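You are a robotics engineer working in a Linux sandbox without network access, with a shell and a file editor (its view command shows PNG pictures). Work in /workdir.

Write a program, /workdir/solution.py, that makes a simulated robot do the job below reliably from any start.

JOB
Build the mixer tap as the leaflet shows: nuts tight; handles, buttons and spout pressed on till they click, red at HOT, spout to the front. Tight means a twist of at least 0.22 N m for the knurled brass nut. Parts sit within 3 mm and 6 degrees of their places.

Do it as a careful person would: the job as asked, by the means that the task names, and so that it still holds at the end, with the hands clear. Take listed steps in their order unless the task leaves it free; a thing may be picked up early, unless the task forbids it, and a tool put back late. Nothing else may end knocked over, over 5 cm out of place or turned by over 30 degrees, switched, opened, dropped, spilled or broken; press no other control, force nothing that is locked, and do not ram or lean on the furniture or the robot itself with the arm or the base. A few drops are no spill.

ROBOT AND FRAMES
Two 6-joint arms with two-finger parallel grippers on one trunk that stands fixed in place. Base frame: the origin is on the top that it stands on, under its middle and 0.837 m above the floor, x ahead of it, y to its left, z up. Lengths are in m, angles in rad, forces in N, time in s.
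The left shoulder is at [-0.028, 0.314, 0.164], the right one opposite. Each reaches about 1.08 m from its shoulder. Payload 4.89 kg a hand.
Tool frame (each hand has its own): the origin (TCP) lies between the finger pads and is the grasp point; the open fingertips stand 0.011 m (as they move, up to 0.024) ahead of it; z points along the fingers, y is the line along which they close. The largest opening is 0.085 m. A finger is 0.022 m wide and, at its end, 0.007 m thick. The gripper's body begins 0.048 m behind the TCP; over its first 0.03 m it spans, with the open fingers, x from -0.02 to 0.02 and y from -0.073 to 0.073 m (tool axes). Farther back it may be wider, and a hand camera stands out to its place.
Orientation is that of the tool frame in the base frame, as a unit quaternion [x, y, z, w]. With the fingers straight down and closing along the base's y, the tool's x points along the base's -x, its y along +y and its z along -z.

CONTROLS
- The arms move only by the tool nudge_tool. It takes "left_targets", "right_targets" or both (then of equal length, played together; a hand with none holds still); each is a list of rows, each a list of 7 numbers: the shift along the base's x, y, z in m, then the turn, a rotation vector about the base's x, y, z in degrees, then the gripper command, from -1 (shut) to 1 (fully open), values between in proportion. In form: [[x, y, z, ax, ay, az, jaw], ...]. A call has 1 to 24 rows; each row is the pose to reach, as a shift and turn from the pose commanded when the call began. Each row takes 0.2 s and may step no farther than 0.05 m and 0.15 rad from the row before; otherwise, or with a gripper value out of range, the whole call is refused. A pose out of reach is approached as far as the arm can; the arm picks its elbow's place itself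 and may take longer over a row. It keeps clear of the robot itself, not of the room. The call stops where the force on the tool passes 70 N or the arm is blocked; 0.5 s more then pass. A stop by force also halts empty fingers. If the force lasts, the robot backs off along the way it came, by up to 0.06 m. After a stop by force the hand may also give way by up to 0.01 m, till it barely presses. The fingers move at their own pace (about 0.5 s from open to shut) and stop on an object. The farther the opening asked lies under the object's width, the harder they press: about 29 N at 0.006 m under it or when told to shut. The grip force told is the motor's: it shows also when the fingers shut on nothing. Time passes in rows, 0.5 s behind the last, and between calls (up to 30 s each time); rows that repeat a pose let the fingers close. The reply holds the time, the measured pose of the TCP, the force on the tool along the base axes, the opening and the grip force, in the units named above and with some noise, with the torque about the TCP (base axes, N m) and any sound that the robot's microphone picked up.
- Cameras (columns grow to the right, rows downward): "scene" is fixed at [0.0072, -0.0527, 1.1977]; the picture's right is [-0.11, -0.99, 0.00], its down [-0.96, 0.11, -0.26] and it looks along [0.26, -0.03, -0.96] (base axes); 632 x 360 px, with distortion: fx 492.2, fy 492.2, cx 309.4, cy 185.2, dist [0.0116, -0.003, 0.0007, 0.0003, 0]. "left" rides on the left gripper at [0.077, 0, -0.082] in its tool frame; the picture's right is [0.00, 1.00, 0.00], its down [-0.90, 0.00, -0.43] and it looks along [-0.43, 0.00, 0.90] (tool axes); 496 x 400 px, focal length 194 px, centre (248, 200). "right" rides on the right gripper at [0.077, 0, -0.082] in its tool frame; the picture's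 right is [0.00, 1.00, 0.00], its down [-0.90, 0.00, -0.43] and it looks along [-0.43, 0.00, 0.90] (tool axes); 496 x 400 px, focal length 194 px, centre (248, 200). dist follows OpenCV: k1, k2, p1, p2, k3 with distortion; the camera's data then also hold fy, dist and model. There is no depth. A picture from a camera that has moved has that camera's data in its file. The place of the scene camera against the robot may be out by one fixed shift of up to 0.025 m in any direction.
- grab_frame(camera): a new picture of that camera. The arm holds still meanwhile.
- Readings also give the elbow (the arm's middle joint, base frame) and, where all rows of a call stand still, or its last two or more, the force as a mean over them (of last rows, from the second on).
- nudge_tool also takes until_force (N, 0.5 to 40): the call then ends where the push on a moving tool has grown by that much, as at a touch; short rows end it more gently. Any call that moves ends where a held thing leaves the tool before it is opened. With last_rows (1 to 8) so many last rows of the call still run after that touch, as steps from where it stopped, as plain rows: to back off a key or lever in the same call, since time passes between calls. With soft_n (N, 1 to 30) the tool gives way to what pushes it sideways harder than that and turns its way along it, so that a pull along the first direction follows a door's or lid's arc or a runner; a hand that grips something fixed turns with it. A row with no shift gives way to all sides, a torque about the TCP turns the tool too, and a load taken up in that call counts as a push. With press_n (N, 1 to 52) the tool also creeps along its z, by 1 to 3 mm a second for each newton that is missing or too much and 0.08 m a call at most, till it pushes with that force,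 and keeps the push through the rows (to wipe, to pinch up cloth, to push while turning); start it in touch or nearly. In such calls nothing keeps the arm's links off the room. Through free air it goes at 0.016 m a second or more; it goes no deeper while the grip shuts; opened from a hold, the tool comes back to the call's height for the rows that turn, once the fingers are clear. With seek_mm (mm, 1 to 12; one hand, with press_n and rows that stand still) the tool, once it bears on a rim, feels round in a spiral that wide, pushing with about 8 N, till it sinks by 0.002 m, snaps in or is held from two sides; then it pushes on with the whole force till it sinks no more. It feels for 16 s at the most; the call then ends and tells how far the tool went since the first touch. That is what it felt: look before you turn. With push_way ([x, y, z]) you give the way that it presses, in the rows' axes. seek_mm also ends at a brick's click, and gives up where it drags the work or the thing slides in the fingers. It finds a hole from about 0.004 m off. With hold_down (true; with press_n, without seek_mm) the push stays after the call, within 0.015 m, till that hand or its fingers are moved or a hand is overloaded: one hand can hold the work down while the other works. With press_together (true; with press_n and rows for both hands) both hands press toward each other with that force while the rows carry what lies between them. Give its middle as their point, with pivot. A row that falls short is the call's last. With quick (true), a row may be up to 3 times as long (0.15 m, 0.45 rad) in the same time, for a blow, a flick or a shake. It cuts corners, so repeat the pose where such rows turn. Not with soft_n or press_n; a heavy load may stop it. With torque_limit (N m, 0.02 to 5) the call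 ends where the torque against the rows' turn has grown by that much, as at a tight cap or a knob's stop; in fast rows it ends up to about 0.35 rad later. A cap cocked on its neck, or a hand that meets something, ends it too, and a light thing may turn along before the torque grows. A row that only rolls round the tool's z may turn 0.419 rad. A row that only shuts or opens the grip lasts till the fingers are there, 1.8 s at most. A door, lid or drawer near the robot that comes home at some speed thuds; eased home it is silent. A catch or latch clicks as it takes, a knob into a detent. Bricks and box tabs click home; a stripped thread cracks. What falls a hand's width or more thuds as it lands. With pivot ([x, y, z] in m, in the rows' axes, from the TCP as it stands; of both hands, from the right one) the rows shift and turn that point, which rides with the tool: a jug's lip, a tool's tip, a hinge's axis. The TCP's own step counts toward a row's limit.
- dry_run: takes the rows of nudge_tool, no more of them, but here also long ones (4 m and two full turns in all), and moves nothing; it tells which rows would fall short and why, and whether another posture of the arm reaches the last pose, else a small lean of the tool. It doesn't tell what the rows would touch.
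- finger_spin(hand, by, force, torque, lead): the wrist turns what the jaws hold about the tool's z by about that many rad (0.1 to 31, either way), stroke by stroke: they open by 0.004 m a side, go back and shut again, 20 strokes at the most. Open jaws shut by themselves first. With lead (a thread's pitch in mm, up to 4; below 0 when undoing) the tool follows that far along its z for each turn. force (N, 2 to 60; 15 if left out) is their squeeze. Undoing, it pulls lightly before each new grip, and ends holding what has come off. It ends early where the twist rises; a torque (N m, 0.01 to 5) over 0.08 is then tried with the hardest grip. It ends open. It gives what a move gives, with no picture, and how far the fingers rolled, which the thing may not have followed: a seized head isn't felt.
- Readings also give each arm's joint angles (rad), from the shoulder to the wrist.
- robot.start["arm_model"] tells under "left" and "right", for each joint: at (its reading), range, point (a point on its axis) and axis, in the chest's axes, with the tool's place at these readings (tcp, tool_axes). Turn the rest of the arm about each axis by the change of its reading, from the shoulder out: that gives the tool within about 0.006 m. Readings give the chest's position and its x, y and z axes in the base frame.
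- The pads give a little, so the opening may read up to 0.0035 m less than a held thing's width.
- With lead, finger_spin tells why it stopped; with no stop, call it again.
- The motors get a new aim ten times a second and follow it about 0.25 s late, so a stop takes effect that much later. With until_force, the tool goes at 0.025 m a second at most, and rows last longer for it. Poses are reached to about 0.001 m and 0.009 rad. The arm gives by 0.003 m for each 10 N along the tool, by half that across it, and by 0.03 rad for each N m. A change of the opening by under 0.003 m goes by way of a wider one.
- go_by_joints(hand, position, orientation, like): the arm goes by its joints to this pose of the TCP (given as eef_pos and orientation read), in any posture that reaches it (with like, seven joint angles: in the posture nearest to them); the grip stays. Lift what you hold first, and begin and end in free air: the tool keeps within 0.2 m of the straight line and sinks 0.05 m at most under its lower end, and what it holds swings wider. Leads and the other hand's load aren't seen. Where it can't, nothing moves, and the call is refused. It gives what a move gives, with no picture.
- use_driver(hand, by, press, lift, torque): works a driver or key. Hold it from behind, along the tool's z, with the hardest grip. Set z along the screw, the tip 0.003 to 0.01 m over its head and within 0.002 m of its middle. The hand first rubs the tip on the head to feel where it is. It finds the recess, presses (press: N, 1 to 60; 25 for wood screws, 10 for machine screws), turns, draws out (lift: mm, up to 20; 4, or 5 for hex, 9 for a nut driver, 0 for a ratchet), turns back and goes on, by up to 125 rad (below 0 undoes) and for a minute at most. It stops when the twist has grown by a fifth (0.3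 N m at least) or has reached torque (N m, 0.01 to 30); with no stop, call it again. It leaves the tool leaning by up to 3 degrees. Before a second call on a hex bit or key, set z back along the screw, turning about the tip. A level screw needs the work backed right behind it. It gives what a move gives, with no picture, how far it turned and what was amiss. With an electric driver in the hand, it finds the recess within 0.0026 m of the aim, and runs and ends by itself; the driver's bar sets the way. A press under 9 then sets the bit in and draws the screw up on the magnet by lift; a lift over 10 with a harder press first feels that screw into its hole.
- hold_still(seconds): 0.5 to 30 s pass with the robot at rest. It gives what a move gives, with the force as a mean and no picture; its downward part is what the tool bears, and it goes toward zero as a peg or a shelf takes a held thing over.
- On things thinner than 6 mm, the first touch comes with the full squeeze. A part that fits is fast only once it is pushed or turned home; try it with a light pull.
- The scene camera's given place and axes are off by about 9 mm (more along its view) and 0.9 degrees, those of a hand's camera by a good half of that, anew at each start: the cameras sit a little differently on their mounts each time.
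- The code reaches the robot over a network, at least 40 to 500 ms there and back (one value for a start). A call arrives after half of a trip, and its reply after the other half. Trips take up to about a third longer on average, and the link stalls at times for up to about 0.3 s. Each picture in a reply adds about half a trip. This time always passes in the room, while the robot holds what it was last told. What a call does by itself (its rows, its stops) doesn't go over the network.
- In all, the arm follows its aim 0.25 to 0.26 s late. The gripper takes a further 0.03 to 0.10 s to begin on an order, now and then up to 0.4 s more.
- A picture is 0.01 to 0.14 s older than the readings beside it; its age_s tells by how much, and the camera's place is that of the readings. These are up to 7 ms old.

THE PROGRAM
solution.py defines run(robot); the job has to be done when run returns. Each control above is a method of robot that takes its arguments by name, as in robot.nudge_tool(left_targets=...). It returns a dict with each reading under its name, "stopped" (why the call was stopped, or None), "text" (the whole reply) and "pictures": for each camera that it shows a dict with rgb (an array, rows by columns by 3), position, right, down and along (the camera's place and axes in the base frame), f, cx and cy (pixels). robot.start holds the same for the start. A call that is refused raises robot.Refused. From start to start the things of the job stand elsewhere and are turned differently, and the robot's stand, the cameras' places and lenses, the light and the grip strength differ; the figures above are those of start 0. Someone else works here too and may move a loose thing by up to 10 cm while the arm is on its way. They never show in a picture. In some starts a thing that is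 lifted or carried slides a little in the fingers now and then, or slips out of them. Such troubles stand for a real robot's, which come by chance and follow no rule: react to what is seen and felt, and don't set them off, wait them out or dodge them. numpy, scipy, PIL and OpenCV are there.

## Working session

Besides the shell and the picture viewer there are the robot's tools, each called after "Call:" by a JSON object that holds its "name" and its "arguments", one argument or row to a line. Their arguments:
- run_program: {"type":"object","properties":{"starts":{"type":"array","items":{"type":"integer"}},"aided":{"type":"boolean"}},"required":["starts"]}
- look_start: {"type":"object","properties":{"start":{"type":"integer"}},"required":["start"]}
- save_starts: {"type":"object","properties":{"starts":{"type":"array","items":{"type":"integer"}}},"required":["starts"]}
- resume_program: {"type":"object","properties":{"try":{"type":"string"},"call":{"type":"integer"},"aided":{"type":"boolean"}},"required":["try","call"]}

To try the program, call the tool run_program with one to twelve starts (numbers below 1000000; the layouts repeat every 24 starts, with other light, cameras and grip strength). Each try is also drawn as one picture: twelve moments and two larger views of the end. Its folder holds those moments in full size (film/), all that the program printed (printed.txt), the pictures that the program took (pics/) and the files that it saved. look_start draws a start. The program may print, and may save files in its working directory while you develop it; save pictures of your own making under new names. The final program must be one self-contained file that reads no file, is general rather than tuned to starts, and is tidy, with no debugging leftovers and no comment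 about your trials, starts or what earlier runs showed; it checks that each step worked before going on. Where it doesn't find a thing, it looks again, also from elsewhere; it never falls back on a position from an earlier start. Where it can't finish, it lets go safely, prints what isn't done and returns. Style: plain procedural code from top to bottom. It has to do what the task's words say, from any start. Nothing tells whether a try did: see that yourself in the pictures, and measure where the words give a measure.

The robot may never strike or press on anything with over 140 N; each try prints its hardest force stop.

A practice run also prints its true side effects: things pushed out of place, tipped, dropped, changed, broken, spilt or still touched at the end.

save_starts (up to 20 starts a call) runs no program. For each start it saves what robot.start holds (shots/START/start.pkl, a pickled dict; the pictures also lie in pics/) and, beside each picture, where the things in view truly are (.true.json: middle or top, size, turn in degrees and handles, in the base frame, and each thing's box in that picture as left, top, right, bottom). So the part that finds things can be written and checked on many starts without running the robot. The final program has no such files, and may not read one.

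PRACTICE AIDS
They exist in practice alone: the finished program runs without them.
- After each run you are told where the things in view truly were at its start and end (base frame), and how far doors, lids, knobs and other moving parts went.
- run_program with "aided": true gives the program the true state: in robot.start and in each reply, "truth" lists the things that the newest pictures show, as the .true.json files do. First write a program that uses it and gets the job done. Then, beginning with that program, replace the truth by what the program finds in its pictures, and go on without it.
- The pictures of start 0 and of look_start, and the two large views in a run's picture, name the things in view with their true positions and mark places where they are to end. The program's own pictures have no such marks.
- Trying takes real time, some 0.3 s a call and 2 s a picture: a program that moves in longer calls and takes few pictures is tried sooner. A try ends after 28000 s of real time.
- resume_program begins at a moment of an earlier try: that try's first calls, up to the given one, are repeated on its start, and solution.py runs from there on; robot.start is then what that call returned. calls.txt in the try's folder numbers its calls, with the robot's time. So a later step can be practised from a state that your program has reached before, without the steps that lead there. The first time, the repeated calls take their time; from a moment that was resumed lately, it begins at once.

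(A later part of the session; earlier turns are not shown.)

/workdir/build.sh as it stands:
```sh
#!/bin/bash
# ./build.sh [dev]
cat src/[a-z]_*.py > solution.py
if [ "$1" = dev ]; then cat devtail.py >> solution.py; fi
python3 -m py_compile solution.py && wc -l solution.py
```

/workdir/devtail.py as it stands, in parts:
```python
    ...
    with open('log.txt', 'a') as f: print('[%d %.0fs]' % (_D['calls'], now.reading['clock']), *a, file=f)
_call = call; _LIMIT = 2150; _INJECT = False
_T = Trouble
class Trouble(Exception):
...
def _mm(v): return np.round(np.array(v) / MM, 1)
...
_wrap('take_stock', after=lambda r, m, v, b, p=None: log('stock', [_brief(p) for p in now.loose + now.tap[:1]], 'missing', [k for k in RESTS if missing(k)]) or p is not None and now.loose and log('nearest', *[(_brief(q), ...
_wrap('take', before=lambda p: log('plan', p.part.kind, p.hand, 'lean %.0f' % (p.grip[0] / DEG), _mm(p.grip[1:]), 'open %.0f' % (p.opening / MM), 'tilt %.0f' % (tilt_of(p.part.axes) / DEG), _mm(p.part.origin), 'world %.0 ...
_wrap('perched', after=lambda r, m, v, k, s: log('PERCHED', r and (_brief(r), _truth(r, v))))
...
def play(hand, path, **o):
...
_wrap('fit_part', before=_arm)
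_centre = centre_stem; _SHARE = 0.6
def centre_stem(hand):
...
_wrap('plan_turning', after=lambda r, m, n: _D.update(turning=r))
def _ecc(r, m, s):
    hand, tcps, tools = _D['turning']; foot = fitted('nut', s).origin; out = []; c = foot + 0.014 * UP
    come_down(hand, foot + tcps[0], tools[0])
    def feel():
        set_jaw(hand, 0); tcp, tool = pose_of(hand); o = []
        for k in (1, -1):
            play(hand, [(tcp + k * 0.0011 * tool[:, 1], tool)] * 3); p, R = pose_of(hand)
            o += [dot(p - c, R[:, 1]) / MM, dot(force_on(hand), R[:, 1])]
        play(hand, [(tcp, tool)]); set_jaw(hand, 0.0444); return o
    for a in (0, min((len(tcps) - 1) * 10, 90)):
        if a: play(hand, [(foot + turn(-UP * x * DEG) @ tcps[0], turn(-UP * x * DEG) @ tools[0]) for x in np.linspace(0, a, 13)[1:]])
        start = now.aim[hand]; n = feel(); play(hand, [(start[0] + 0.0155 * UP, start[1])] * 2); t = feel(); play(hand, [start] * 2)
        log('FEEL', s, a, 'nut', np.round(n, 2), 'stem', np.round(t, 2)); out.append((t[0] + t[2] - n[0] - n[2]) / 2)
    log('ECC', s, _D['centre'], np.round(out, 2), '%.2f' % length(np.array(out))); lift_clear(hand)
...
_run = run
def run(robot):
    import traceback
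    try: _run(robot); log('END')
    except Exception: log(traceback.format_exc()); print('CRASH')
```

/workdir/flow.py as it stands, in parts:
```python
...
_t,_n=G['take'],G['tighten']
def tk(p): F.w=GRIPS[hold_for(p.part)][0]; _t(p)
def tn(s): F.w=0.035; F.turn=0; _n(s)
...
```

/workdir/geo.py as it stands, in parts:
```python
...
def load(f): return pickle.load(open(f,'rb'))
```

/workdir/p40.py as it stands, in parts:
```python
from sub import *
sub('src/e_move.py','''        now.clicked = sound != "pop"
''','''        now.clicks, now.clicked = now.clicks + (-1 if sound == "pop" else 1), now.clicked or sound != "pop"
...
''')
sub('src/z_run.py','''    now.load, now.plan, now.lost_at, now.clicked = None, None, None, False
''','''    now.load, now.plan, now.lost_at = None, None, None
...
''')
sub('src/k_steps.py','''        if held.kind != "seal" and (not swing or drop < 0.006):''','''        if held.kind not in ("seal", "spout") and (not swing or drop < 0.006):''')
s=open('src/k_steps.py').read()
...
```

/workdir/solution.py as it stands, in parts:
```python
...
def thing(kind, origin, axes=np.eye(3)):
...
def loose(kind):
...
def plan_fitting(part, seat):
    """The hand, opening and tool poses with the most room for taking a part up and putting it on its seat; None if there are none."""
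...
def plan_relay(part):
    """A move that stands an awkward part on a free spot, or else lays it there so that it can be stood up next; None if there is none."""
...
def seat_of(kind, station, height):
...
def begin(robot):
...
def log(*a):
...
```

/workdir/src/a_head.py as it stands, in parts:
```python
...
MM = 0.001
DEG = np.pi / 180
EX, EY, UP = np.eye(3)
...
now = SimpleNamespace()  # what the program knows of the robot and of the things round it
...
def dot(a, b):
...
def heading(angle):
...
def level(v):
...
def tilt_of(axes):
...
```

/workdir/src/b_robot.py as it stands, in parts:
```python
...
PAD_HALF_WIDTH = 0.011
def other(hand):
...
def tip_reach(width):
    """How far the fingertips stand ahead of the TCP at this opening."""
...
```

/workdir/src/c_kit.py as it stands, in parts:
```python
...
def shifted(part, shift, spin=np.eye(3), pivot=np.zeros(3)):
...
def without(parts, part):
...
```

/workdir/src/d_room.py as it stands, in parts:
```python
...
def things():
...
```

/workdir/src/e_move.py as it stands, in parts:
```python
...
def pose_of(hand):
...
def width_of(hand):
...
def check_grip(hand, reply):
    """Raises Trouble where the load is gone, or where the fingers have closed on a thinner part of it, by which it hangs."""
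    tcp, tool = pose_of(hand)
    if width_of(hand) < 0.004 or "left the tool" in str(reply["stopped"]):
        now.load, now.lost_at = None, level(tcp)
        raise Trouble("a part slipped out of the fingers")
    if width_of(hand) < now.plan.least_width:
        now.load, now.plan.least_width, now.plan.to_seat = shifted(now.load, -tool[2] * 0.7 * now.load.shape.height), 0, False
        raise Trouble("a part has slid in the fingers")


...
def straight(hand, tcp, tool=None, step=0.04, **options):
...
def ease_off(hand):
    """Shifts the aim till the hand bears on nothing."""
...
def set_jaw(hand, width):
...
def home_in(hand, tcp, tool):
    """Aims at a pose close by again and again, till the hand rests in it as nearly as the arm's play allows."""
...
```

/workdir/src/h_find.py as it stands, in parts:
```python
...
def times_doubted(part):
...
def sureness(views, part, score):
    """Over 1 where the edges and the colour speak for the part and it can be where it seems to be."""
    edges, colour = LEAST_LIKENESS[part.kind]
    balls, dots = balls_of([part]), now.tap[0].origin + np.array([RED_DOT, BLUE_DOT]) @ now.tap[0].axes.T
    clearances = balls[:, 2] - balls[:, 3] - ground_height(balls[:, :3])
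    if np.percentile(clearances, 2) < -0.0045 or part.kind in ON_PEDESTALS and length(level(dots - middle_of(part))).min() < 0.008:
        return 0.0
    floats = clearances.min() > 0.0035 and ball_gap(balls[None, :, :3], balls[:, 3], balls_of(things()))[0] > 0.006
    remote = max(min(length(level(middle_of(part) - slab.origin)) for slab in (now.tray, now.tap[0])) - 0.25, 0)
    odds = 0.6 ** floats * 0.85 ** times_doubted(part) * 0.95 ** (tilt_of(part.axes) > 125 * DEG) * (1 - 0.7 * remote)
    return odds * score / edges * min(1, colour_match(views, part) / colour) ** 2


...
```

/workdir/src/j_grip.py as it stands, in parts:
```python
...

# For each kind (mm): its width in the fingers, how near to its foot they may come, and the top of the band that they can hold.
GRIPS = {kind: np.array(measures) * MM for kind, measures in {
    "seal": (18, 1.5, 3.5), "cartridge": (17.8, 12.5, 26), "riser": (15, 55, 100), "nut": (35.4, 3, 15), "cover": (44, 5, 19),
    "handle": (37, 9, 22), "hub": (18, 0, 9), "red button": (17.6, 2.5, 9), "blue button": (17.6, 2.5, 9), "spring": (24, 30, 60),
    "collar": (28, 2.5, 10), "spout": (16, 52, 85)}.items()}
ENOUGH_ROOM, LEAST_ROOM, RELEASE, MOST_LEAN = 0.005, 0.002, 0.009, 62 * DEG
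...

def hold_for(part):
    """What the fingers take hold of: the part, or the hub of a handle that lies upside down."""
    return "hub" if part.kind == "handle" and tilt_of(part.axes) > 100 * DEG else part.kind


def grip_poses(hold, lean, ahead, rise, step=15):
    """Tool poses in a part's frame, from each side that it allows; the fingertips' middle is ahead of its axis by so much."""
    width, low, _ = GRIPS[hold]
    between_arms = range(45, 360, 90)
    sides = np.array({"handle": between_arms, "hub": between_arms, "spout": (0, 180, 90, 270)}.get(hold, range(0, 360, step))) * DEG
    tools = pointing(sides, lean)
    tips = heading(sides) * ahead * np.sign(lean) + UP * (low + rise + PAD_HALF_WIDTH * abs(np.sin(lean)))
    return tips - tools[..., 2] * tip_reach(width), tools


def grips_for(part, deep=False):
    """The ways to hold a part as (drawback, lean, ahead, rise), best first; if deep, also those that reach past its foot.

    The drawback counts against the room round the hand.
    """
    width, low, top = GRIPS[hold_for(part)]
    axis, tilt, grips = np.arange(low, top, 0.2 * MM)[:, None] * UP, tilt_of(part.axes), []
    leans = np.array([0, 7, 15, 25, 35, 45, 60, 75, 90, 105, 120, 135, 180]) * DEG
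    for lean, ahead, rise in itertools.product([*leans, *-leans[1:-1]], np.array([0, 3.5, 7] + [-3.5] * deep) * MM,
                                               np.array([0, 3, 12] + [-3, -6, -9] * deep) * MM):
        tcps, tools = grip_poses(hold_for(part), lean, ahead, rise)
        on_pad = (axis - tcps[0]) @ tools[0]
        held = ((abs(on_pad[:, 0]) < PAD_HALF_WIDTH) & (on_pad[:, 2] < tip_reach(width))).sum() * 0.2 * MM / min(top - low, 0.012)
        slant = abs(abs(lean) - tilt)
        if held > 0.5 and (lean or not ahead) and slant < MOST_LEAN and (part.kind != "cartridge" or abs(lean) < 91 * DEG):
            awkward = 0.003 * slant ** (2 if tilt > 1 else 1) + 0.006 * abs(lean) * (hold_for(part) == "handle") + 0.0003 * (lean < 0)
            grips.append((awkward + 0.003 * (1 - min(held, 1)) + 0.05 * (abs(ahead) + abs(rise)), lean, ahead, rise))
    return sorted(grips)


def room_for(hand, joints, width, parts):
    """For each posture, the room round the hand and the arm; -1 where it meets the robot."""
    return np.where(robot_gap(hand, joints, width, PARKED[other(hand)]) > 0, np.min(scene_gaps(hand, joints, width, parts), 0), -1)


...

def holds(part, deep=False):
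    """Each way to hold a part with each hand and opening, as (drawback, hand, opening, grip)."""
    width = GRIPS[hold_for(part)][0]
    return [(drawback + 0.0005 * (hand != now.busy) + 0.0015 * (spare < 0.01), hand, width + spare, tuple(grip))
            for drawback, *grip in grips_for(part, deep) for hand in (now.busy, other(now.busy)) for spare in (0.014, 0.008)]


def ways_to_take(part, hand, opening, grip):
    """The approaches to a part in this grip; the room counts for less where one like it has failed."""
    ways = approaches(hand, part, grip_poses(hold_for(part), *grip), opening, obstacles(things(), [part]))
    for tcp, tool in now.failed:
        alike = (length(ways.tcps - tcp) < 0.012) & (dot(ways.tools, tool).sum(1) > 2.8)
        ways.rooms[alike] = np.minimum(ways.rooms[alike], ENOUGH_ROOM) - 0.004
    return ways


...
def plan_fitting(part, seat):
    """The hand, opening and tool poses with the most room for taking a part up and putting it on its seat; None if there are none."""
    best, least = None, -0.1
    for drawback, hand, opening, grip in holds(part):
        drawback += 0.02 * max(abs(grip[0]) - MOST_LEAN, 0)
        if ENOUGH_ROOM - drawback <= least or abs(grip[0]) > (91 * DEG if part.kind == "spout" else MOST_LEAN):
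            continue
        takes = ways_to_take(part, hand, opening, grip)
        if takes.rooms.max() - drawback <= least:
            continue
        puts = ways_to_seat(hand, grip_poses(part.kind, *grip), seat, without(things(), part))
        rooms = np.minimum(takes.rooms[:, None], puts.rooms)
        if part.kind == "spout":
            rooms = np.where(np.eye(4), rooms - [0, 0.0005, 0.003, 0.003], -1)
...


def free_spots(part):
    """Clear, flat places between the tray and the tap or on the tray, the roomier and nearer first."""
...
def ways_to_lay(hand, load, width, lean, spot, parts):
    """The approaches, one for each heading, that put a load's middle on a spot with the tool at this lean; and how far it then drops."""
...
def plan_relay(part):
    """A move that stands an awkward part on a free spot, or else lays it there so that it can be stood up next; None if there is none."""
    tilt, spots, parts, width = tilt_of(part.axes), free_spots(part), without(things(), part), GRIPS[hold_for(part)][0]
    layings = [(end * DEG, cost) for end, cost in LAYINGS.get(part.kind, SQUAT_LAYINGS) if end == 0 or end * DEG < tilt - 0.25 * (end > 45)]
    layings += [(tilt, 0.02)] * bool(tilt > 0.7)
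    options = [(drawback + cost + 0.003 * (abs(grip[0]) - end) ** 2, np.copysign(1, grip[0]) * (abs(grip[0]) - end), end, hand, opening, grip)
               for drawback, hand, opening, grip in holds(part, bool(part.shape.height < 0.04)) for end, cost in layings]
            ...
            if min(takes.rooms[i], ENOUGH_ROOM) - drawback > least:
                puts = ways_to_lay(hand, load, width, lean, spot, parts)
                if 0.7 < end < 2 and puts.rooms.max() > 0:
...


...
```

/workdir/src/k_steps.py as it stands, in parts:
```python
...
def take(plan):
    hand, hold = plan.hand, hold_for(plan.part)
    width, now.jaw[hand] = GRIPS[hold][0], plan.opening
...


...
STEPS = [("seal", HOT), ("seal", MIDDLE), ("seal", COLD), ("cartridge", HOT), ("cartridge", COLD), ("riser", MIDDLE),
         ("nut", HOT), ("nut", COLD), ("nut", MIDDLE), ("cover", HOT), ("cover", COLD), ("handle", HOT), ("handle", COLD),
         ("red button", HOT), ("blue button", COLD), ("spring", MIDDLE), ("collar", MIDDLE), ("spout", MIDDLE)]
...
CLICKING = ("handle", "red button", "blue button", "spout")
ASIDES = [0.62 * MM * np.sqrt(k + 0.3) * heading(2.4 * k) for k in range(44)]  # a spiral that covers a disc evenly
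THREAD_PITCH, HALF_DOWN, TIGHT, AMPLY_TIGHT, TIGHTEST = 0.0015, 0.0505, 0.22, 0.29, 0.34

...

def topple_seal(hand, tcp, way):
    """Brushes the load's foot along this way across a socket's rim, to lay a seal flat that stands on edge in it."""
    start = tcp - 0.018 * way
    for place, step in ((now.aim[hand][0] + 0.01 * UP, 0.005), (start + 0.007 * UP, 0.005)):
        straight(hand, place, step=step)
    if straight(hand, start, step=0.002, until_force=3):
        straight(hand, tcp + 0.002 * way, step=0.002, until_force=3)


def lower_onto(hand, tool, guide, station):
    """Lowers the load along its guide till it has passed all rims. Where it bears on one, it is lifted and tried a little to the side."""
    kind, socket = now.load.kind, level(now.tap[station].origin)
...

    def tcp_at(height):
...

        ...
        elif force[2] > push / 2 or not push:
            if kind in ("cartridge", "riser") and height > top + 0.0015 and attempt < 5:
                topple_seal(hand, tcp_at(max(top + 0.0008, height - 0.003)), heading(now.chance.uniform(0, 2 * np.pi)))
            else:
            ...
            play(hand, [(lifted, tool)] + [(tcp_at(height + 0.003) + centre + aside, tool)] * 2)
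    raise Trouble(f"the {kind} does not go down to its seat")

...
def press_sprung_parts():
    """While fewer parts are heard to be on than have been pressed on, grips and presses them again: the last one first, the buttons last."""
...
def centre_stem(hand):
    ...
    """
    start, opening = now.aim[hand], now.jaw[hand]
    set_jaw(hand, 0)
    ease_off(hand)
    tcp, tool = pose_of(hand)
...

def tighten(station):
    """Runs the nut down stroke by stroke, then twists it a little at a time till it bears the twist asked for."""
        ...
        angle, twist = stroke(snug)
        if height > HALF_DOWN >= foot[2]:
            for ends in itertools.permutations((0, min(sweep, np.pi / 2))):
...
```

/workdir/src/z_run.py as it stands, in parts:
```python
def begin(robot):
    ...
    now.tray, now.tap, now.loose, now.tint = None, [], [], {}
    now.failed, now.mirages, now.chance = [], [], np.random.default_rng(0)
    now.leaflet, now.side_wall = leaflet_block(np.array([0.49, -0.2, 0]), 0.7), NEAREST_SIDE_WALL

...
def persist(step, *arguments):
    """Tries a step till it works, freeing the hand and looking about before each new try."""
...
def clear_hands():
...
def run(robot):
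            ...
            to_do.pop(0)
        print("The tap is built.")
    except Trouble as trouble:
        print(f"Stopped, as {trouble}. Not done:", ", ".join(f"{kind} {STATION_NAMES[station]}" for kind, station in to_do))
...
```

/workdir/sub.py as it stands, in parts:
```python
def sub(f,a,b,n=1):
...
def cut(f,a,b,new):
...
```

```bash
cd /workdir && cat > ed41.py <<'E'
from sub import *
f='src/j_grip.py'
sub(f,'''"handle": (37, 9, 22), "hub": (18, 0, 9), "red button": (17.6, 2.5, 9), "blue button": (17.6, 2.5, 9), "spring": (24, 30, 60),
    "collar": (28, 2.5, 10), "spout": (16, 52, 85)}''','''"handle": (37, 9, 22), "hub": (18, 0, 9), "pin": (7, 24, 29), "red button": (17.6, 2.5, 9), "blue button": (17.6, 2.5, 9),
    "spring": (24, 30, 60), "collar": (28, 2.5, 10), "spout": (16, 52, 85)}''')
sub(f,'# For each kind (mm): its width','# For each thing to hold (mm): its width')
cut(f,'def hold_for(part):','def grip_poses(','''def holds_on(part):
    """What the fingers can take hold of: the part as a whole, or a handle's hub or pin where that is uppermost."""
    if part.kind != "handle":
        return [part.kind]
    return ["hub"] if tilt_of(part.axes) > 100 * DEG else ["handle"] + ["pin"] * bool(tilt_of(part.axes) < 20 * DEG)


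''')
cut(f,'def grips_for(part, deep=False):','def room_for(','''def grips_for(part, hold, deep):
    """The grips on a hold as (drawback, lean, ahead, rise); if deep, also those that reach past its foot.

    The drawback counts against the room round the hand.
    """
    width, low, top = GRIPS[hold]
    axis, tilt, grips = np.arange(low, top, 0.2 * MM)[:, None] * UP, tilt_of(part.axes), []
    leans = np.array([0, 7, 15, 25, 35, 45, 60, 75, 90, 105, 120, 135, 180]) * DEG
    wedging = (0.03 if "pin" in holds_on(part) else 0.006) * (hold == "handle")  # leaning pads tilt a handle between its arms
    for lean, ahead, rise in itertools.product([*leans, *-leans[1:-1]], np.array([0, 3.5, 7] + [-3.5] * deep) * MM,
                                               np.array([0, 3, 12] + [-3, -6, -9] * (deep and hold != "pin")) * MM):
        tcps, tools = grip_poses(hold, lean, ahead, rise)
        on_pad = (axis - tcps[0]) @ tools[0]
        held = ((abs(on_pad[:, 0]) < PAD_HALF_WIDTH) & (on_pad[:, 2] < tip_reach(width))).sum() * 0.2 * MM / min(top - low, 0.012)
        slant = abs(abs(lean) - tilt)
        if held > 0.5 and (lean or not ahead) and slant < MOST_LEAN and (part.kind != "cartridge" or abs(lean) < 91 * DEG):
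            awkward = 0.003 * slant ** (2 if tilt > 1 else 1) + wedging * abs(lean) + 0.0003 * (lean < 0)
            grips.append((awkward + 0.003 * (1 - min(held, 1)) + 0.05 * (abs(ahead) + abs(rise)), lean, ahead, rise))
    return grips


''')
cut(f,'def holds(part, deep=False):','def ways_to_take(','''def holds(part, deep=False):
    """Each way to hold a part with each hand and opening, as (drawback, hand, opening, grip), the best grips first."""
    grips = sorted((drawback, hold, *grip) for hold in holds_on(part) for drawback, *grip in grips_for(part, hold, deep))
    return [(drawback + 0.0005 * (hand != now.busy) + 0.0015 * (spare < 0.01), hand, GRIPS[grip[0]][0] + spare, tuple(grip))
            for drawback, *grip in grips for hand in (now.busy, other(now.busy)) for spare in (0.014, 0.008)]


''')
sub(f,'grip_poses(hold_for(part), *grip), opening','grip_poses(*grip), opening')
sub(f,'''    best, least = None, -0.1
    for drawback, hand, opening, grip in holds(part):
        drawback += 0.02 * max(abs(grip[0]) - MOST_LEAN, 0)
        if ENOUGH_ROOM - drawback <= least or abs(grip[0]) > (91 * DEG if part.kind == "spout" else MOST_LEAN):''','''    best, least, most_lean = None, -0.1, {"handle": 8 * DEG, "spout": 91 * DEG}.get(part.kind, MOST_LEAN)
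    for drawback, hand, opening, grip in holds(part):
        drawback += 0.02 * max(abs(grip[1]) - MOST_LEAN, 0)
        if ENOUGH_ROOM - drawback <= least or grip[0] != part.kind or abs(grip[1]) > most_lean:''')
sub(f,'grip_poses(part.kind, *grip), seat','grip_poses(*grip), seat')
sub(f,'''    tilt, spots, parts, width = tilt_of(part.axes), free_spots(part), without(things(), part), GRIPS[hold_for(part)][0]''','''    tilt, spots, parts = tilt_of(part.axes), free_spots(part), without(things(), part)''')
sub(f,'''0.003 * (abs(grip[0]) - end) ** 2, np.copysign(1, grip[0]) * (abs(grip[0]) - end)''','''0.003 * (abs(grip[1]) - end) ** 2, np.copysign(1, grip[1]) * (abs(grip[1]) - end)''')
sub(f,'puts = ways_to_lay(hand, load, width, lean, spot, parts)','puts = ways_to_lay(hand, load, GRIPS[grip[0]][0], lean, spot, parts)')
f='src/k_steps.py'
sub(f,'hand, hold = plan.hand, hold_for(plan.part)','hand, hold = plan.hand, plan.grip[0]')
cut(f,'def topple_seal(hand, tcp, way):','def lower_onto(','''def topple_seal(hand, tcp, way):
    """Feels for a socket's rim with the load's foot and brushes across it along this way, to lay a seal flat that stands on edge in it."""
    start = tcp - 0.019 * way
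    for place in (tcp, start):
        straight(hand, place + 0.008 * UP, step=0.005)
    straight(hand, start - 0.004 * UP, step=0.0012, until_force=3)
    home_in(hand, level(start) + (pose_of(hand)[0][2] + 0.0013) * UP, now.aim[hand][1])
    straight(hand, now.aim[hand][0] + 0.025 * way, step=0.0015, until_force=7)


''')
sub(f,'''            if kind in ("cartridge", "riser") and height > top + 0.0015 and attempt < 5:
                topple_seal(hand, tcp_at(max(top + 0.0008, height - 0.003)), heading(now.chance.uniform(0, 2 * np.pi)))''','''            if kind in ("cartridge", "riser") and height > top + 0.0012 and attempt % 4 < 3:
                topple_seal(hand, tcp_at(top), heading(GOLDEN_ANGLE * attempt))''')
sub(f,'''ASIDES = [0.62 * MM * np.sqrt(k + 0.3) * heading(2.4 * k) for k in range(44)]  # a spiral that covers a disc evenly
THREAD_PITCH, HALF_DOWN, TIGHT, AMPLY_TIGHT, TIGHTEST = 0.0015, 0.0505, 0.22, 0.29, 0.34''','''GOLDEN_ANGLE = 2.4
ASIDES = [0.62 * MM * np.sqrt(k + 0.3) * heading(GOLDEN_ANGLE * k) for k in range(44)]  # a spiral that covers a disc evenly
THREAD_PITCH, NEARLY_DOWN, TIGHT, AMPLY_TIGHT, TIGHTEST = 0.0015, 0.0497, 0.22, 0.29, 0.34''')
sub(f,'height > HALF_DOWN >= foot[2]','height > NEARLY_DOWN >= foot[2]')
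sub(f,'''    raise Trouble(f"the {kind} does not go down to its seat")''','''    now.plan.to_seat = kind != "handle"
    raise Trouble(f"the {kind} does not go down to its seat")''')
cut(f,'''    start, opening = now.aim[hand], now.jaw[hand]
    set_jaw(hand, 0)
    ease_off(hand)''','def tighten(station):','''    def pads():
        tcp, tool = pose_of(hand)
        return tcp + 0.012 * tool[:, 2]

    def in_line(leeway):
        return abs(dot(middle - pads(), tool[:, 1])) < leeway

    start, opening, middle = now.aim[hand], now.jaw[hand], np.zeros(3)
    set_jaw(hand, 0)
    tcp, tool = pose_of(hand)
    for side in (1, -1):
        play(hand, [(tcp + side * 0.0011 * tool[:, 1], tool)] * 3)
        middle += pads() / 2
    tcp, now.jaw[hand] = middle - 0.012 * tool[:, 2], opening
    play(hand, [(tcp, tool)] * 2)
    for leeway in np.arange(0.14, 0.42, 0.02) * MM:
        play(hand, [(tcp + 0.033 * UP + 0.002 * tool[:, 1], tool)] + [(tcp + 0.027 * UP, tool)] * 3)
        if in_line(leeway):
            set_jaw(hand, 0)
            centred = in_line(leeway)
            set_jaw(hand, opening)
            if centred:
                break
    play(hand, [start] * 2)


''')
f='src/e_move.py'
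sub(f,'width_of(hand) < 0.004 or','width_of(hand) < 0.0025 or')
f='src/h_find.py'
sub(f,'''    odds = 0.6 ** floats * 0.85 ** times_doubted(part)''','''    fell_by_itself = part.kind == "cover" and tilt_of(part.axes) > 45 * DEG and not (now.plan and now.plan.part.kind == "cover")
    odds = 0.6 ** floats * 0.78 ** fell_by_itself * 0.85 ** times_doubted(part)''')
f='src/z_run.py'
sub(f,'''    now.failed, now.mirages, now.chance = [], [], np.random.default_rng(0)''','''    now.failed, now.mirages = [], []  # grips that did not hold; parts that seemed to be there and were not''')
sub(f,'''def run(robot):''','''def finish():
    """Takes the hands away, and makes sure that nothing was heard to spring loose meanwhile."""
    press_sprung_parts()
    clear_hands()
    if now.clicks < sum(kind in CLICKING for kind, _ in STEPS):
        raise Trouble("a part has sprung loose")


def run(robot):''')
sub(f,'''        print("The tap is built.")
    except''','''        persist(finish)
        print("The tap is built.")
        return
    except''')
f='devtail.py'
sub(f,"""p.part.kind, p.hand, 'lean %.0f' % (p.grip[0] / DEG), _mm(p.grip[1:])""","""p.grip[0], p.hand, 'lean %.0f' % (p.grip[1] / DEG), _mm(p.grip[2:])""")
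sub(f,'_SHARE = 0.6','_SHARE = 1')
sub(f,'_LIMIT = 2150','_LIMIT = 2600')
sub(f,"def _ecc(r, m, s):\n","def _ecc(r, m, s):\n    if s == 2: return\n")
sub('flow.py','GRIPS[hold_for(p.part)][0]','GRIPS[p.grip[0]][0]')
E
cat sub.py; python3 ed41.py && grep -n "chance\|hold_for" src/*.py devtail.py | cut -c1-150; ./build.sh dev; grep -n "def perched" -A3 src/k_steps.py | head -3; grep -l "hold_for" *.py
```

```text
def sub(f,a,b,n=1):
    s=open(f).read(); assert s.count(a)>=1,(f,a); open(f,'w').write(s.replace(a,b) if n==0 else s.replace(a,b,n))
def cut(f,a,b,new):
    s=open(f).read(); i=s.index(a); j=s.index(b,i+1) if b else len(s); open(f,'w').write(s[:i]+new+s[j:])
src/e_move.py:173:    least, chance = min(tool_pose(hand, joints)[0][2] for joints in (start, goal)), np.random.default_rng(0)
src/e_move.py:176:        height = chance.uniform(least, 0.34) if roundabout else least + 0.025 * attempt
src/e_move.py:179:            middles, shoulder = ends + chance.uniform(0, 0.4, (2, 1)) * (ends[::-1] - ends), chance.uniform(-0.7, 0.1)
src/e_move.py:182:            aside = roundabout * chance.normal(0, [0.2, 0.15, 0.2, 0.2, 0.1, 0.6])
src/h_find.py:38:        *tcp, yaw, lean = lookout + now.chance.uniform(-1, 1, 5) * [0.02, 0.02, 0.015, 20, 5] * bool(now.tint)
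2231 solution.py
165:def perched(views, kind, station):
166-    """A part that the views show on its station, seated or hanging higher up; None if they show none."""
167-    heights = np.arange(SEATS[kind][2], top_over(level(now.tap[station].origin)) + 0.004, 0.005)
ed41.py
```

```bash
cd /workdir && python3 - <<'E'
from sub import *
sub('src/z_run.py','''    now.leaflet, now.side_wall =''','''    now.chance = np.random.default_rng(0)
    now.leaflet, now.side_wall =''')
sub('src/k_steps.py','''    straight(hand, start - 0.004 * UP, step=0.0012, until_force=3)
    home_in(hand, level(start) + (pose_of(hand)[0][2] + 0.0013) * UP, now.aim[hand][1])
''','''    straight(hand, start - 0.005 * UP, step=0.0012, until_force=3)
    excess, tool = pose_of(hand)[0][2] - tcp[2], now.aim[hand][1]
    now.load = shifted(now.load, -tool[2] * max(excess, 0))
    home_in(hand, start + (excess + 0.0013) * UP, tool)
''')
E
./build.sh dev; grep -n "plan handle\|TROUBLE\|===== handle" runs/040_start727/log.txt | cut -c1-170 | head -20; grep -n "view s" runs/040_start727/log.txt | awk -F: '$1>1400 && $1<1700' | head -20; head -30 t96.py
```

```text
2234 solution.py
769:[621 1071s] ===== handle 1
770:[621 1071s] plan handle right lean 15 [3.5 0. ] open 51 tilt 0 [ 386.9 -399.3   10. ] world 15 15 seat
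873:[719 1222s] TROUBLE the handle does not go down to its seat
875:[720 1223s] ===== handle 1
963:[805 1348s] TROUBLE the handle does not go down to its seat
965:[806 1348s] ===== handle 1
1053:[891 1471s] TROUBLE the handle does not go down to its seat
1077:[912 1507s] ===== handle 1
1078:[912 1507s] plan handle right lean 0 [0. 0.] open 51 tilt 0 [ 342.2 -154.7    0. ] world -0 -0 seat
1117:[941 1546s] ===== handle 3
1118:[941 1546s] plan handle left lean 45 [3.5 0. ] open 51 tilt 0 [ 392.1 -494.5   10. ] world 45 45 seat
1139:[960 1588s] TROUBLE the fingers did not get the handle
1158:[979 1629s] ===== handle 3
1159:[979 1629s] plan handle left lean 45 [7. 0.] open 51 tilt 0 [ 391.1 -491.7   10. ] world 45 45 seat
1177:[995 1667s] TROUBLE the fingers did not get the handle
1195:[1013 1706s] ===== handle 3
1196:[1013 1706s] plan handle left lean 45 [7. 0.] open 51 tilt 0 [ 391.5 -491.7   10. ] world 45 45 seat
1214:[1029 1744s] TROUBLE the fingers did not get the handle
1233:[1048 1784s] ===== handle 3
1234:[1048 1784s] plan handle left lean 45 [3.5 0. ] open 51 tilt 0 [ 392.  -492.8   10. ] world 45 45 seat
import glob,re,sys,numpy as np
for d in sorted(sum((glob.glob(f'runs/{r}_start*') for r in sys.argv[1:]),[])):
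    L=open(d+'/log.txt').read().split('surveyed')[0]; o=[]
    for m in re.finditer(r"\('([\d.]+)', '([a-z ]+)', (\S+), (\S+), (\S+), (\d+), '(?:TRUTH-est \[(.*?)\] tilt (\d+))?",L):
        e=np.linalg.norm(np.array(m[7].split(),float)) if m[7] else -1
        if (e>6 and float(m[1])>0.98) or (0<=e<=6 and float(m[1])<1.05) : o.append(f"{'FALSE' if e>6 else 'weak'} {m[2]} {m[1]} ({m[3]},{m[4]}) t{m[6]}"+(f' e{e:.0f}' if e>6 else f'/{m[8]}'))
    print(d[-3:],re.findall(r'(\d+)s\]',L)[-1],o)
```

```bash
cd /workdir && cat > t97.py <<'E'
# plans for each handle, from the state just before the first handle
import sys,pickle,time,glob,os,re
G={}; exec(compile(open('solution.py').read().split('# ---- development only')[0],'solution.py','exec'),G); globals().update({k:v for k,v in G.items() if k!='__name__'})
for d in sys.argv[1:]:
    L=open(d+'/log.txt').read()
    if '===== handle 1' not in L: continue
    n=re.findall(r'view (s\d+_\w+)',L.split('===== handle 1')[0])[-1]; D=pickle.load(open(f'{d}/{n}.pkl','rb'))
    begin(SimpleNamespace(start=D['read'])); P=[thing(*x) for x in D['things']]; now.tray,now.tap,now.loose=P[0],P[1:1+D['ntap']],P[1+D['ntap']:]; now.leaflet=D['leaflet']; now.busy=n.split('_')[1]; now.side_wall=max(.55,now.tray.origin[1]+1)
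    for p in loose('handle'):
        t=time.time(); a=plan_fitting(p,seat_of('handle',1,.082)); b=plan_relay(p) if not a or a.merit<0.003 else None
        f=lambda a:a and (a.hand,a.grip[0],round(a.grip[1]/DEG),np.round(np.array(a.grip[2:])/MM,1).tolist(),round(a.opening/MM),round(getattr(a,'merit',0)/MM,1))
        print(d[-3:],int(d.split('start')[1])%24,np.round(p.origin/MM),f(a),f(b),'%.1fs'%(time.time()-t))
E
python3 t97.py runs/040_start* runs/039_start* runs/038_start*
```

```text
721 1 [ 328. -441.   10.] ('right', 'handle', 0, [0.0, 0.0], 51, np.float64(3.4)) None 0.2s
721 1 [ 328. -520.   10.] ('right', 'handle', 0, [0.0, 0.0], 51, np.float64(3.3)) None 0.2s
725 5 [ 359. -376.   10.] ('right', 'handle', 0, [0.0, 0.0], 51, np.float64(5.0)) None 0.1s
725 5 [ 377. -470.   10.] ('right', 'handle', 0, [0.0, 0.0], 51, np.float64(3.0)) ('right', 'pin', 0, [0.0, 0.0], 21, 0.0) 0.6s
726 6 [ 378. -392.   10.] ('left', 'handle', 0, [0.0, 0.0], 51, np.float64(3.2)) None 0.2s
726 6 [ 377. -471.   10.] ('right', 'handle', 0, [0.0, 0.0], 51, np.float64(2.7)) ('right', 'pin', 0, [0.0, 0.0], 21, 0.0) 0.6s
727 7 [ 387. -399.   10.] ('right', 'handle', 7, [0.0, 0.0], 51, np.float64(-1.6)) ('right', 'pin', 0, [0.0, 0.0], 21, 0.0) 0.9s
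727 7 [ 392. -494.   10.] None ('right', 'pin', 0, [0.0, 0.0], 21, 0.0) 0.6s
728 8 [ 377. -341.   10.] ('left', 'handle', 0, [0.0, 0.0], 51, np.float64(3.5)) None 0.2s
728 8 [ 377. -420.   10.] ('right', 'handle', 0, [0.0, 0.0], 51, np.float64(2.7)) ('right', 'pin', 0, [0.0, 0.0], 21, 0.0) 0.6s
729 9 [ 378. -391.   10.] ('right', 'handle', 0, [0.0, 0.0], 51, np.float64(3.1)) None 0.2s
729 9 [ 377. -471.   10.] ('right', 'handle', 0, [0.0, 0.0], 51, np.float64(3.1)) None 0.2s
730 10 [ 378. -392.   10.] ('right', 'handle', 0, [0.0, 0.0], 51, np.float64(3.4)) None 0.2s
730 10 [ 377. -471.   10.] ('right', 'handle', 0, [0.0, 0.0], 51, np.float64(3.4)) None 0.2s
732 12 [ 378. -391.   10.] ('left', 'handle', 0, [0.0, 0.0], 51, np.float64(3.3)) None 0.2s
732 12 [ 377. -470.   10.] ('right', 'handle', 0, [0.0, 0.0], 51, np.float64(2.6)) ('right', 'pin', 0, [0.0, 0.0], 21, 0.0) 0.7s
733 13 [ 370. -403.   10.] ('right', 'handle', 0, [0.0, 0.0], 51, np.float64(3.4)) None 0.2s
733 13 [ 364. -482.   10.] ('right', 'handle', 0, [0.0, 0.0], 51, np.float64(3.3)) None 0.2s
734 14 [ 377. -570.   10.] ('right', 'handle', 0, [0.0, 0.0], 51, np.float64(3.0)) ('right', 'pin', 0, [0.0, 0.0], 21, 0.0) 0.7s
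734 14 [ 377. -491.   10.] ('right', 'handle', 0, [0.0, 0.0], 51, np.float64(3.1)) None 0.1s
736 16 [ 378. -392.   10.] ('right', 'handle', 0, [0.0, 0.0], 51, np.float64(3.2)) None 0.2s
736 16 [ 378. -491.   10.] None ('right', 'pin', 0, [0.0, 0.0], 21, 0.0) 0.5s
737 17 [ 377. -491.   10.] ('right', 'handle', 0, [0.0, 0.0], 51, np.float64(3.4)) None 0.2s
737 17 [ 378. -570.   10.] ('right', 'handle', 0, [0.0, 0.0], 51, np.float64(2.9)) ('right', 'pin', 0, [0.0, 0.0], 21, 0.0) 0.7s
600 0 [ 378. -441.   10.] ('right', 'handle', 0, [0.0, 0.0], 51, np.float64(2.9)) ('right', 'pin', 0, [0.0, 0.0], 21, 0.0) 0.6s
600 0 [ 371. -535.   10.] ('right', 'handle', 0, [0.0, 0.0], 51, np.float64(4.5)) None 0.1s
602 2 [ 375. -571.   10.] ('right', 'handle', 0, [0.0, 0.0], 51, np.float64(3.4)) None 0.2s
602 2 [ 370. -492.   10.] ('right', 'handle', 0, [0.0, 0.0], 51, np.float64(3.5)) None 0.2s
603 3 [ 378. -570.   10.] ('right', 'handle', 0, [0.0, 0.0], 51, np.float64(2.5)) ('right', 'pin', 0, [0.0, 0.0], 21, 0.0) 0.6s
603 3 [ 377. -491.   10.] ('right', 'handle', 0, [0.0, 0.0], 51, np.float64(2.8)) ('right', 'pin', 0, [0.0, 0.0], 21, 0.0) 0.5s
604 4 [ 327. -441.   10.] ('right', 'handle', 0, [0.0, 0.0], 51, np.float64(3.8)) None 0.1s
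604 4 [ 327. -520.   10.] ('right', 'handle', 0, [0.0, 0.0], 51, np.float64(3.6)) None 0.1s
611 11 [ 377. -391.   10.] ('left', 'handle', 0, [0.0, 0.0], 51, np.float64(3.5)) None 0.2s
611 11 [ 377. -470.   10.] ('right', 'handle', 0, [0.0, 0.0], 51, np.float64(2.7)) ('right', 'pin', 0, [0.0, 0.0], 21, 0.0) 0.4s
615 15 [ 377. -571.   10.] ('right', 'handle', 0, [0.0, 0.0], 51, np.float64(2.9)) ('right', 'pin', 0, [0.0, 0.0], 21, 0.0) 0.6s
615 15 [ 378. -492.   10.] ('right', 'handle', 0, [0.0, 0.0], 51, np.float64(3.0)) None 0.1s
618 18 [ 377. -570.   10.] ('right', 'handle', 0, [0.0, 0.0], 51, np.float64(3.1)) None 0.1s
618 18 [ 377. -491.   10.] ('right', 'handle', 0, [0.0, 0.0], 51, np.float64(3.3)) None 0.1s
619 19 [ 377. -492.   10.] ('right', 'handle', 0, [0.0, 0.0], 51, np.float64(3.5)) None 0.1s
619 19 [ 377. -571.   10.] ('right', 'handle', 0, [0.0, 0.0], 51, np.float64(3.3)) None 0.1s
620 20 [ 327. -441.   10.] ('right', 'handle', 0, [0.0, 0.0], 51, np.float64(3.0)) None 0.1s
620 20 [ 328. -520.   10.] ('right', 'handle', 0, [0.0, 0.0], 51, np.float64(2.9)) ('right', 'pin', 0, [0.0, 0.0], 21, 0.0) 0.8s
621 21 [ 378. -391.   10.] ('left', 'handle', 0, [0.0, 0.0], 51, np.float64(3.0)) None 0.2s
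621 21 [ 377. -470.   10.] ('right', 'handle', 0, [0.0, 0.0], 51, np.float64(2.6)) ('right', 'pin', 0, [0.0, 0.0], 21, 0.0) 0.4s
622 22 [ 378. -391.   10.] ('right', 'handle', 0, [0.0, 0.0], 51, np.float64(2.7)) ('left', 'pin', 0, [0.0, 0.0], 21, 0.0) 0.5s
622 22 [ 378. -470.   10.] ('right', 'handle', 0, [0.0, 0.0], 51, np.float64(2.7)) ('right', 'pin', 0, [0.0, 0.0], 21, 0.0) 0.5s
623 23 [ 377. -570.   10.] ('right', 'handle', 0, [0.0, 0.0], 51, np.float64(2.8)) ('right', 'pin', 0, [0.0, 0.0], 21, 0.0) 0.6s
623 23 [ 377. -491.   10.] ('right', 'handle', 0, [0.0, 0.0], 51, np.float64(3.2)) None 0.1s
481 1 [ 327. -521.   10.] ('right', 'handle', 0, [0.0, 0.0], 51, np.float64(3.4)) None 0.1s
481 1 [ 327. -441.   10.] ('right', 'handle', 0, [0.0, 0.0], 51, np.float64(3.4)) None 0.1s
485 5 [ 359. -376.   10.] ('left', 'handle', 0, [0.0, 0.0], 51, np.float64(5.0)) None 0.1s
485 5 [ 377. -470.   10.] ('right', 'handle', 0, [0.0, 0.0], 51, np.float64(2.6)) ('right', 'pin', 0, [0.0, 0.0], 21, 0.0) 0.4s
486 6 [ 377. -470.   10.] ('right', 'handle', 0, [0.0, 0.0], 51, np.float64(2.8)) ('right', 'pin', 0, [0.0, 0.0], 21, 0.0) 0.4s
486 6 [ 378. -391.   10.] ('left', 'handle', 0, [0.0, 0.0], 51, np.float64(3.3)) None 0.1s
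489 9 [ 378. -391.   10.] ('left', 'handle', 0, [0.0, 0.0], 51, np.float64(3.3)) None 0.1s
489 9 [ 377. -471.   10.] ('right', 'handle', 0, [0.0, 0.0], 51, np.float64(2.8)) ('right', 'pin', 0, [0.0, 0.0], 21, 0.0) 0.4s
490 10 [ 378. -392.   10.] ('right', 'handle', 0, [0.0, 0.0], 51, np.float64(3.2)) None 0.1s
490 10 [ 378. -470.   10.] ('right', 'handle', 0, [0.0, 0.0], 51, np.float64(3.2)) None 0.1s
492 12 [ 378. -391.   10.] ('left', 'handle', 0, [0.0, 0.0], 51, np.float64(3.3)) None 0.1s
492 12 [ 378. -470.   10.] ('right', 'handle', 0, [0.0, 0.0], 51, np.float64(2.5)) ('right', 'pin', 0, [0.0, 0.0], 21, 0.0) 0.5s
493 13 [ 370. -403.   10.] ('right', 'handle', 0, [0.0, 0.0], 51, np.float64(3.3)) None 0.2s
493 13 [ 364. -482.   10.] ('right', 'handle', 0, [0.0, 0.0], 51, np.float64(3.2)) None 0.1s
494 14 [ 377. -570.   10.] ('right', 'handle', 0, [0.0, 0.0], 51, np.float64(2.8)) ('right', 'pin', 0, [0.0, 0.0], 21, 0.0) 0.6s
494 14 [ 378. -491.   10.] ('right', 'handle', 0, [0.0, 0.0], 51, np.float64(2.9)) ('right', 'pin', 0, [0.0, 0.0], 21, 0.0) 0.5s
496 16 [ 378. -391.   10.] ('right', 'handle', 0, [0.0, 0.0], 51, np.float64(3.3)) None 0.2s
496 16 [ 378. -490.   10.] ('right', 'handle', 0, [0.0, 0.0], 51, np.float64(2.0)) ('right', 'pin', 0, [0.0, 0.0], 21, 0.0) 0.5s
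497 17 [ 377. -570.   10.] ('right', 'handle', 0, [0.0, 0.0], 51, np.float64(3.3)) None 0.1s
497 17 [ 378. -491.   10.] ('right', 'handle', 0, [0.0, 0.0], 51, np.float64(3.6)) None 0.1s
```

```bash
cd /workdir && (python3 flow.py "[0,2]" & python3 flow.py "[4,7]"; wait) 2>&1 | tail; rm -rf old/src_041; cp -r src old/src_041; df -h /workdir | tail -1
```

```text
The tap is built.
0 0 sim 1399 calls 765 cpu 33 18 [] 
The tap is built.
4 5 sim 1495 calls 830 cpu 39 18 [] 
The tap is built.
2 1 sim 1429 calls 777 cpu 32 18 [] 
The tap is built.
7 10 sim 1436 calls 787 cpu 37 18 [] 
/dev/vda        252G  7.8G   74G  10% /
```

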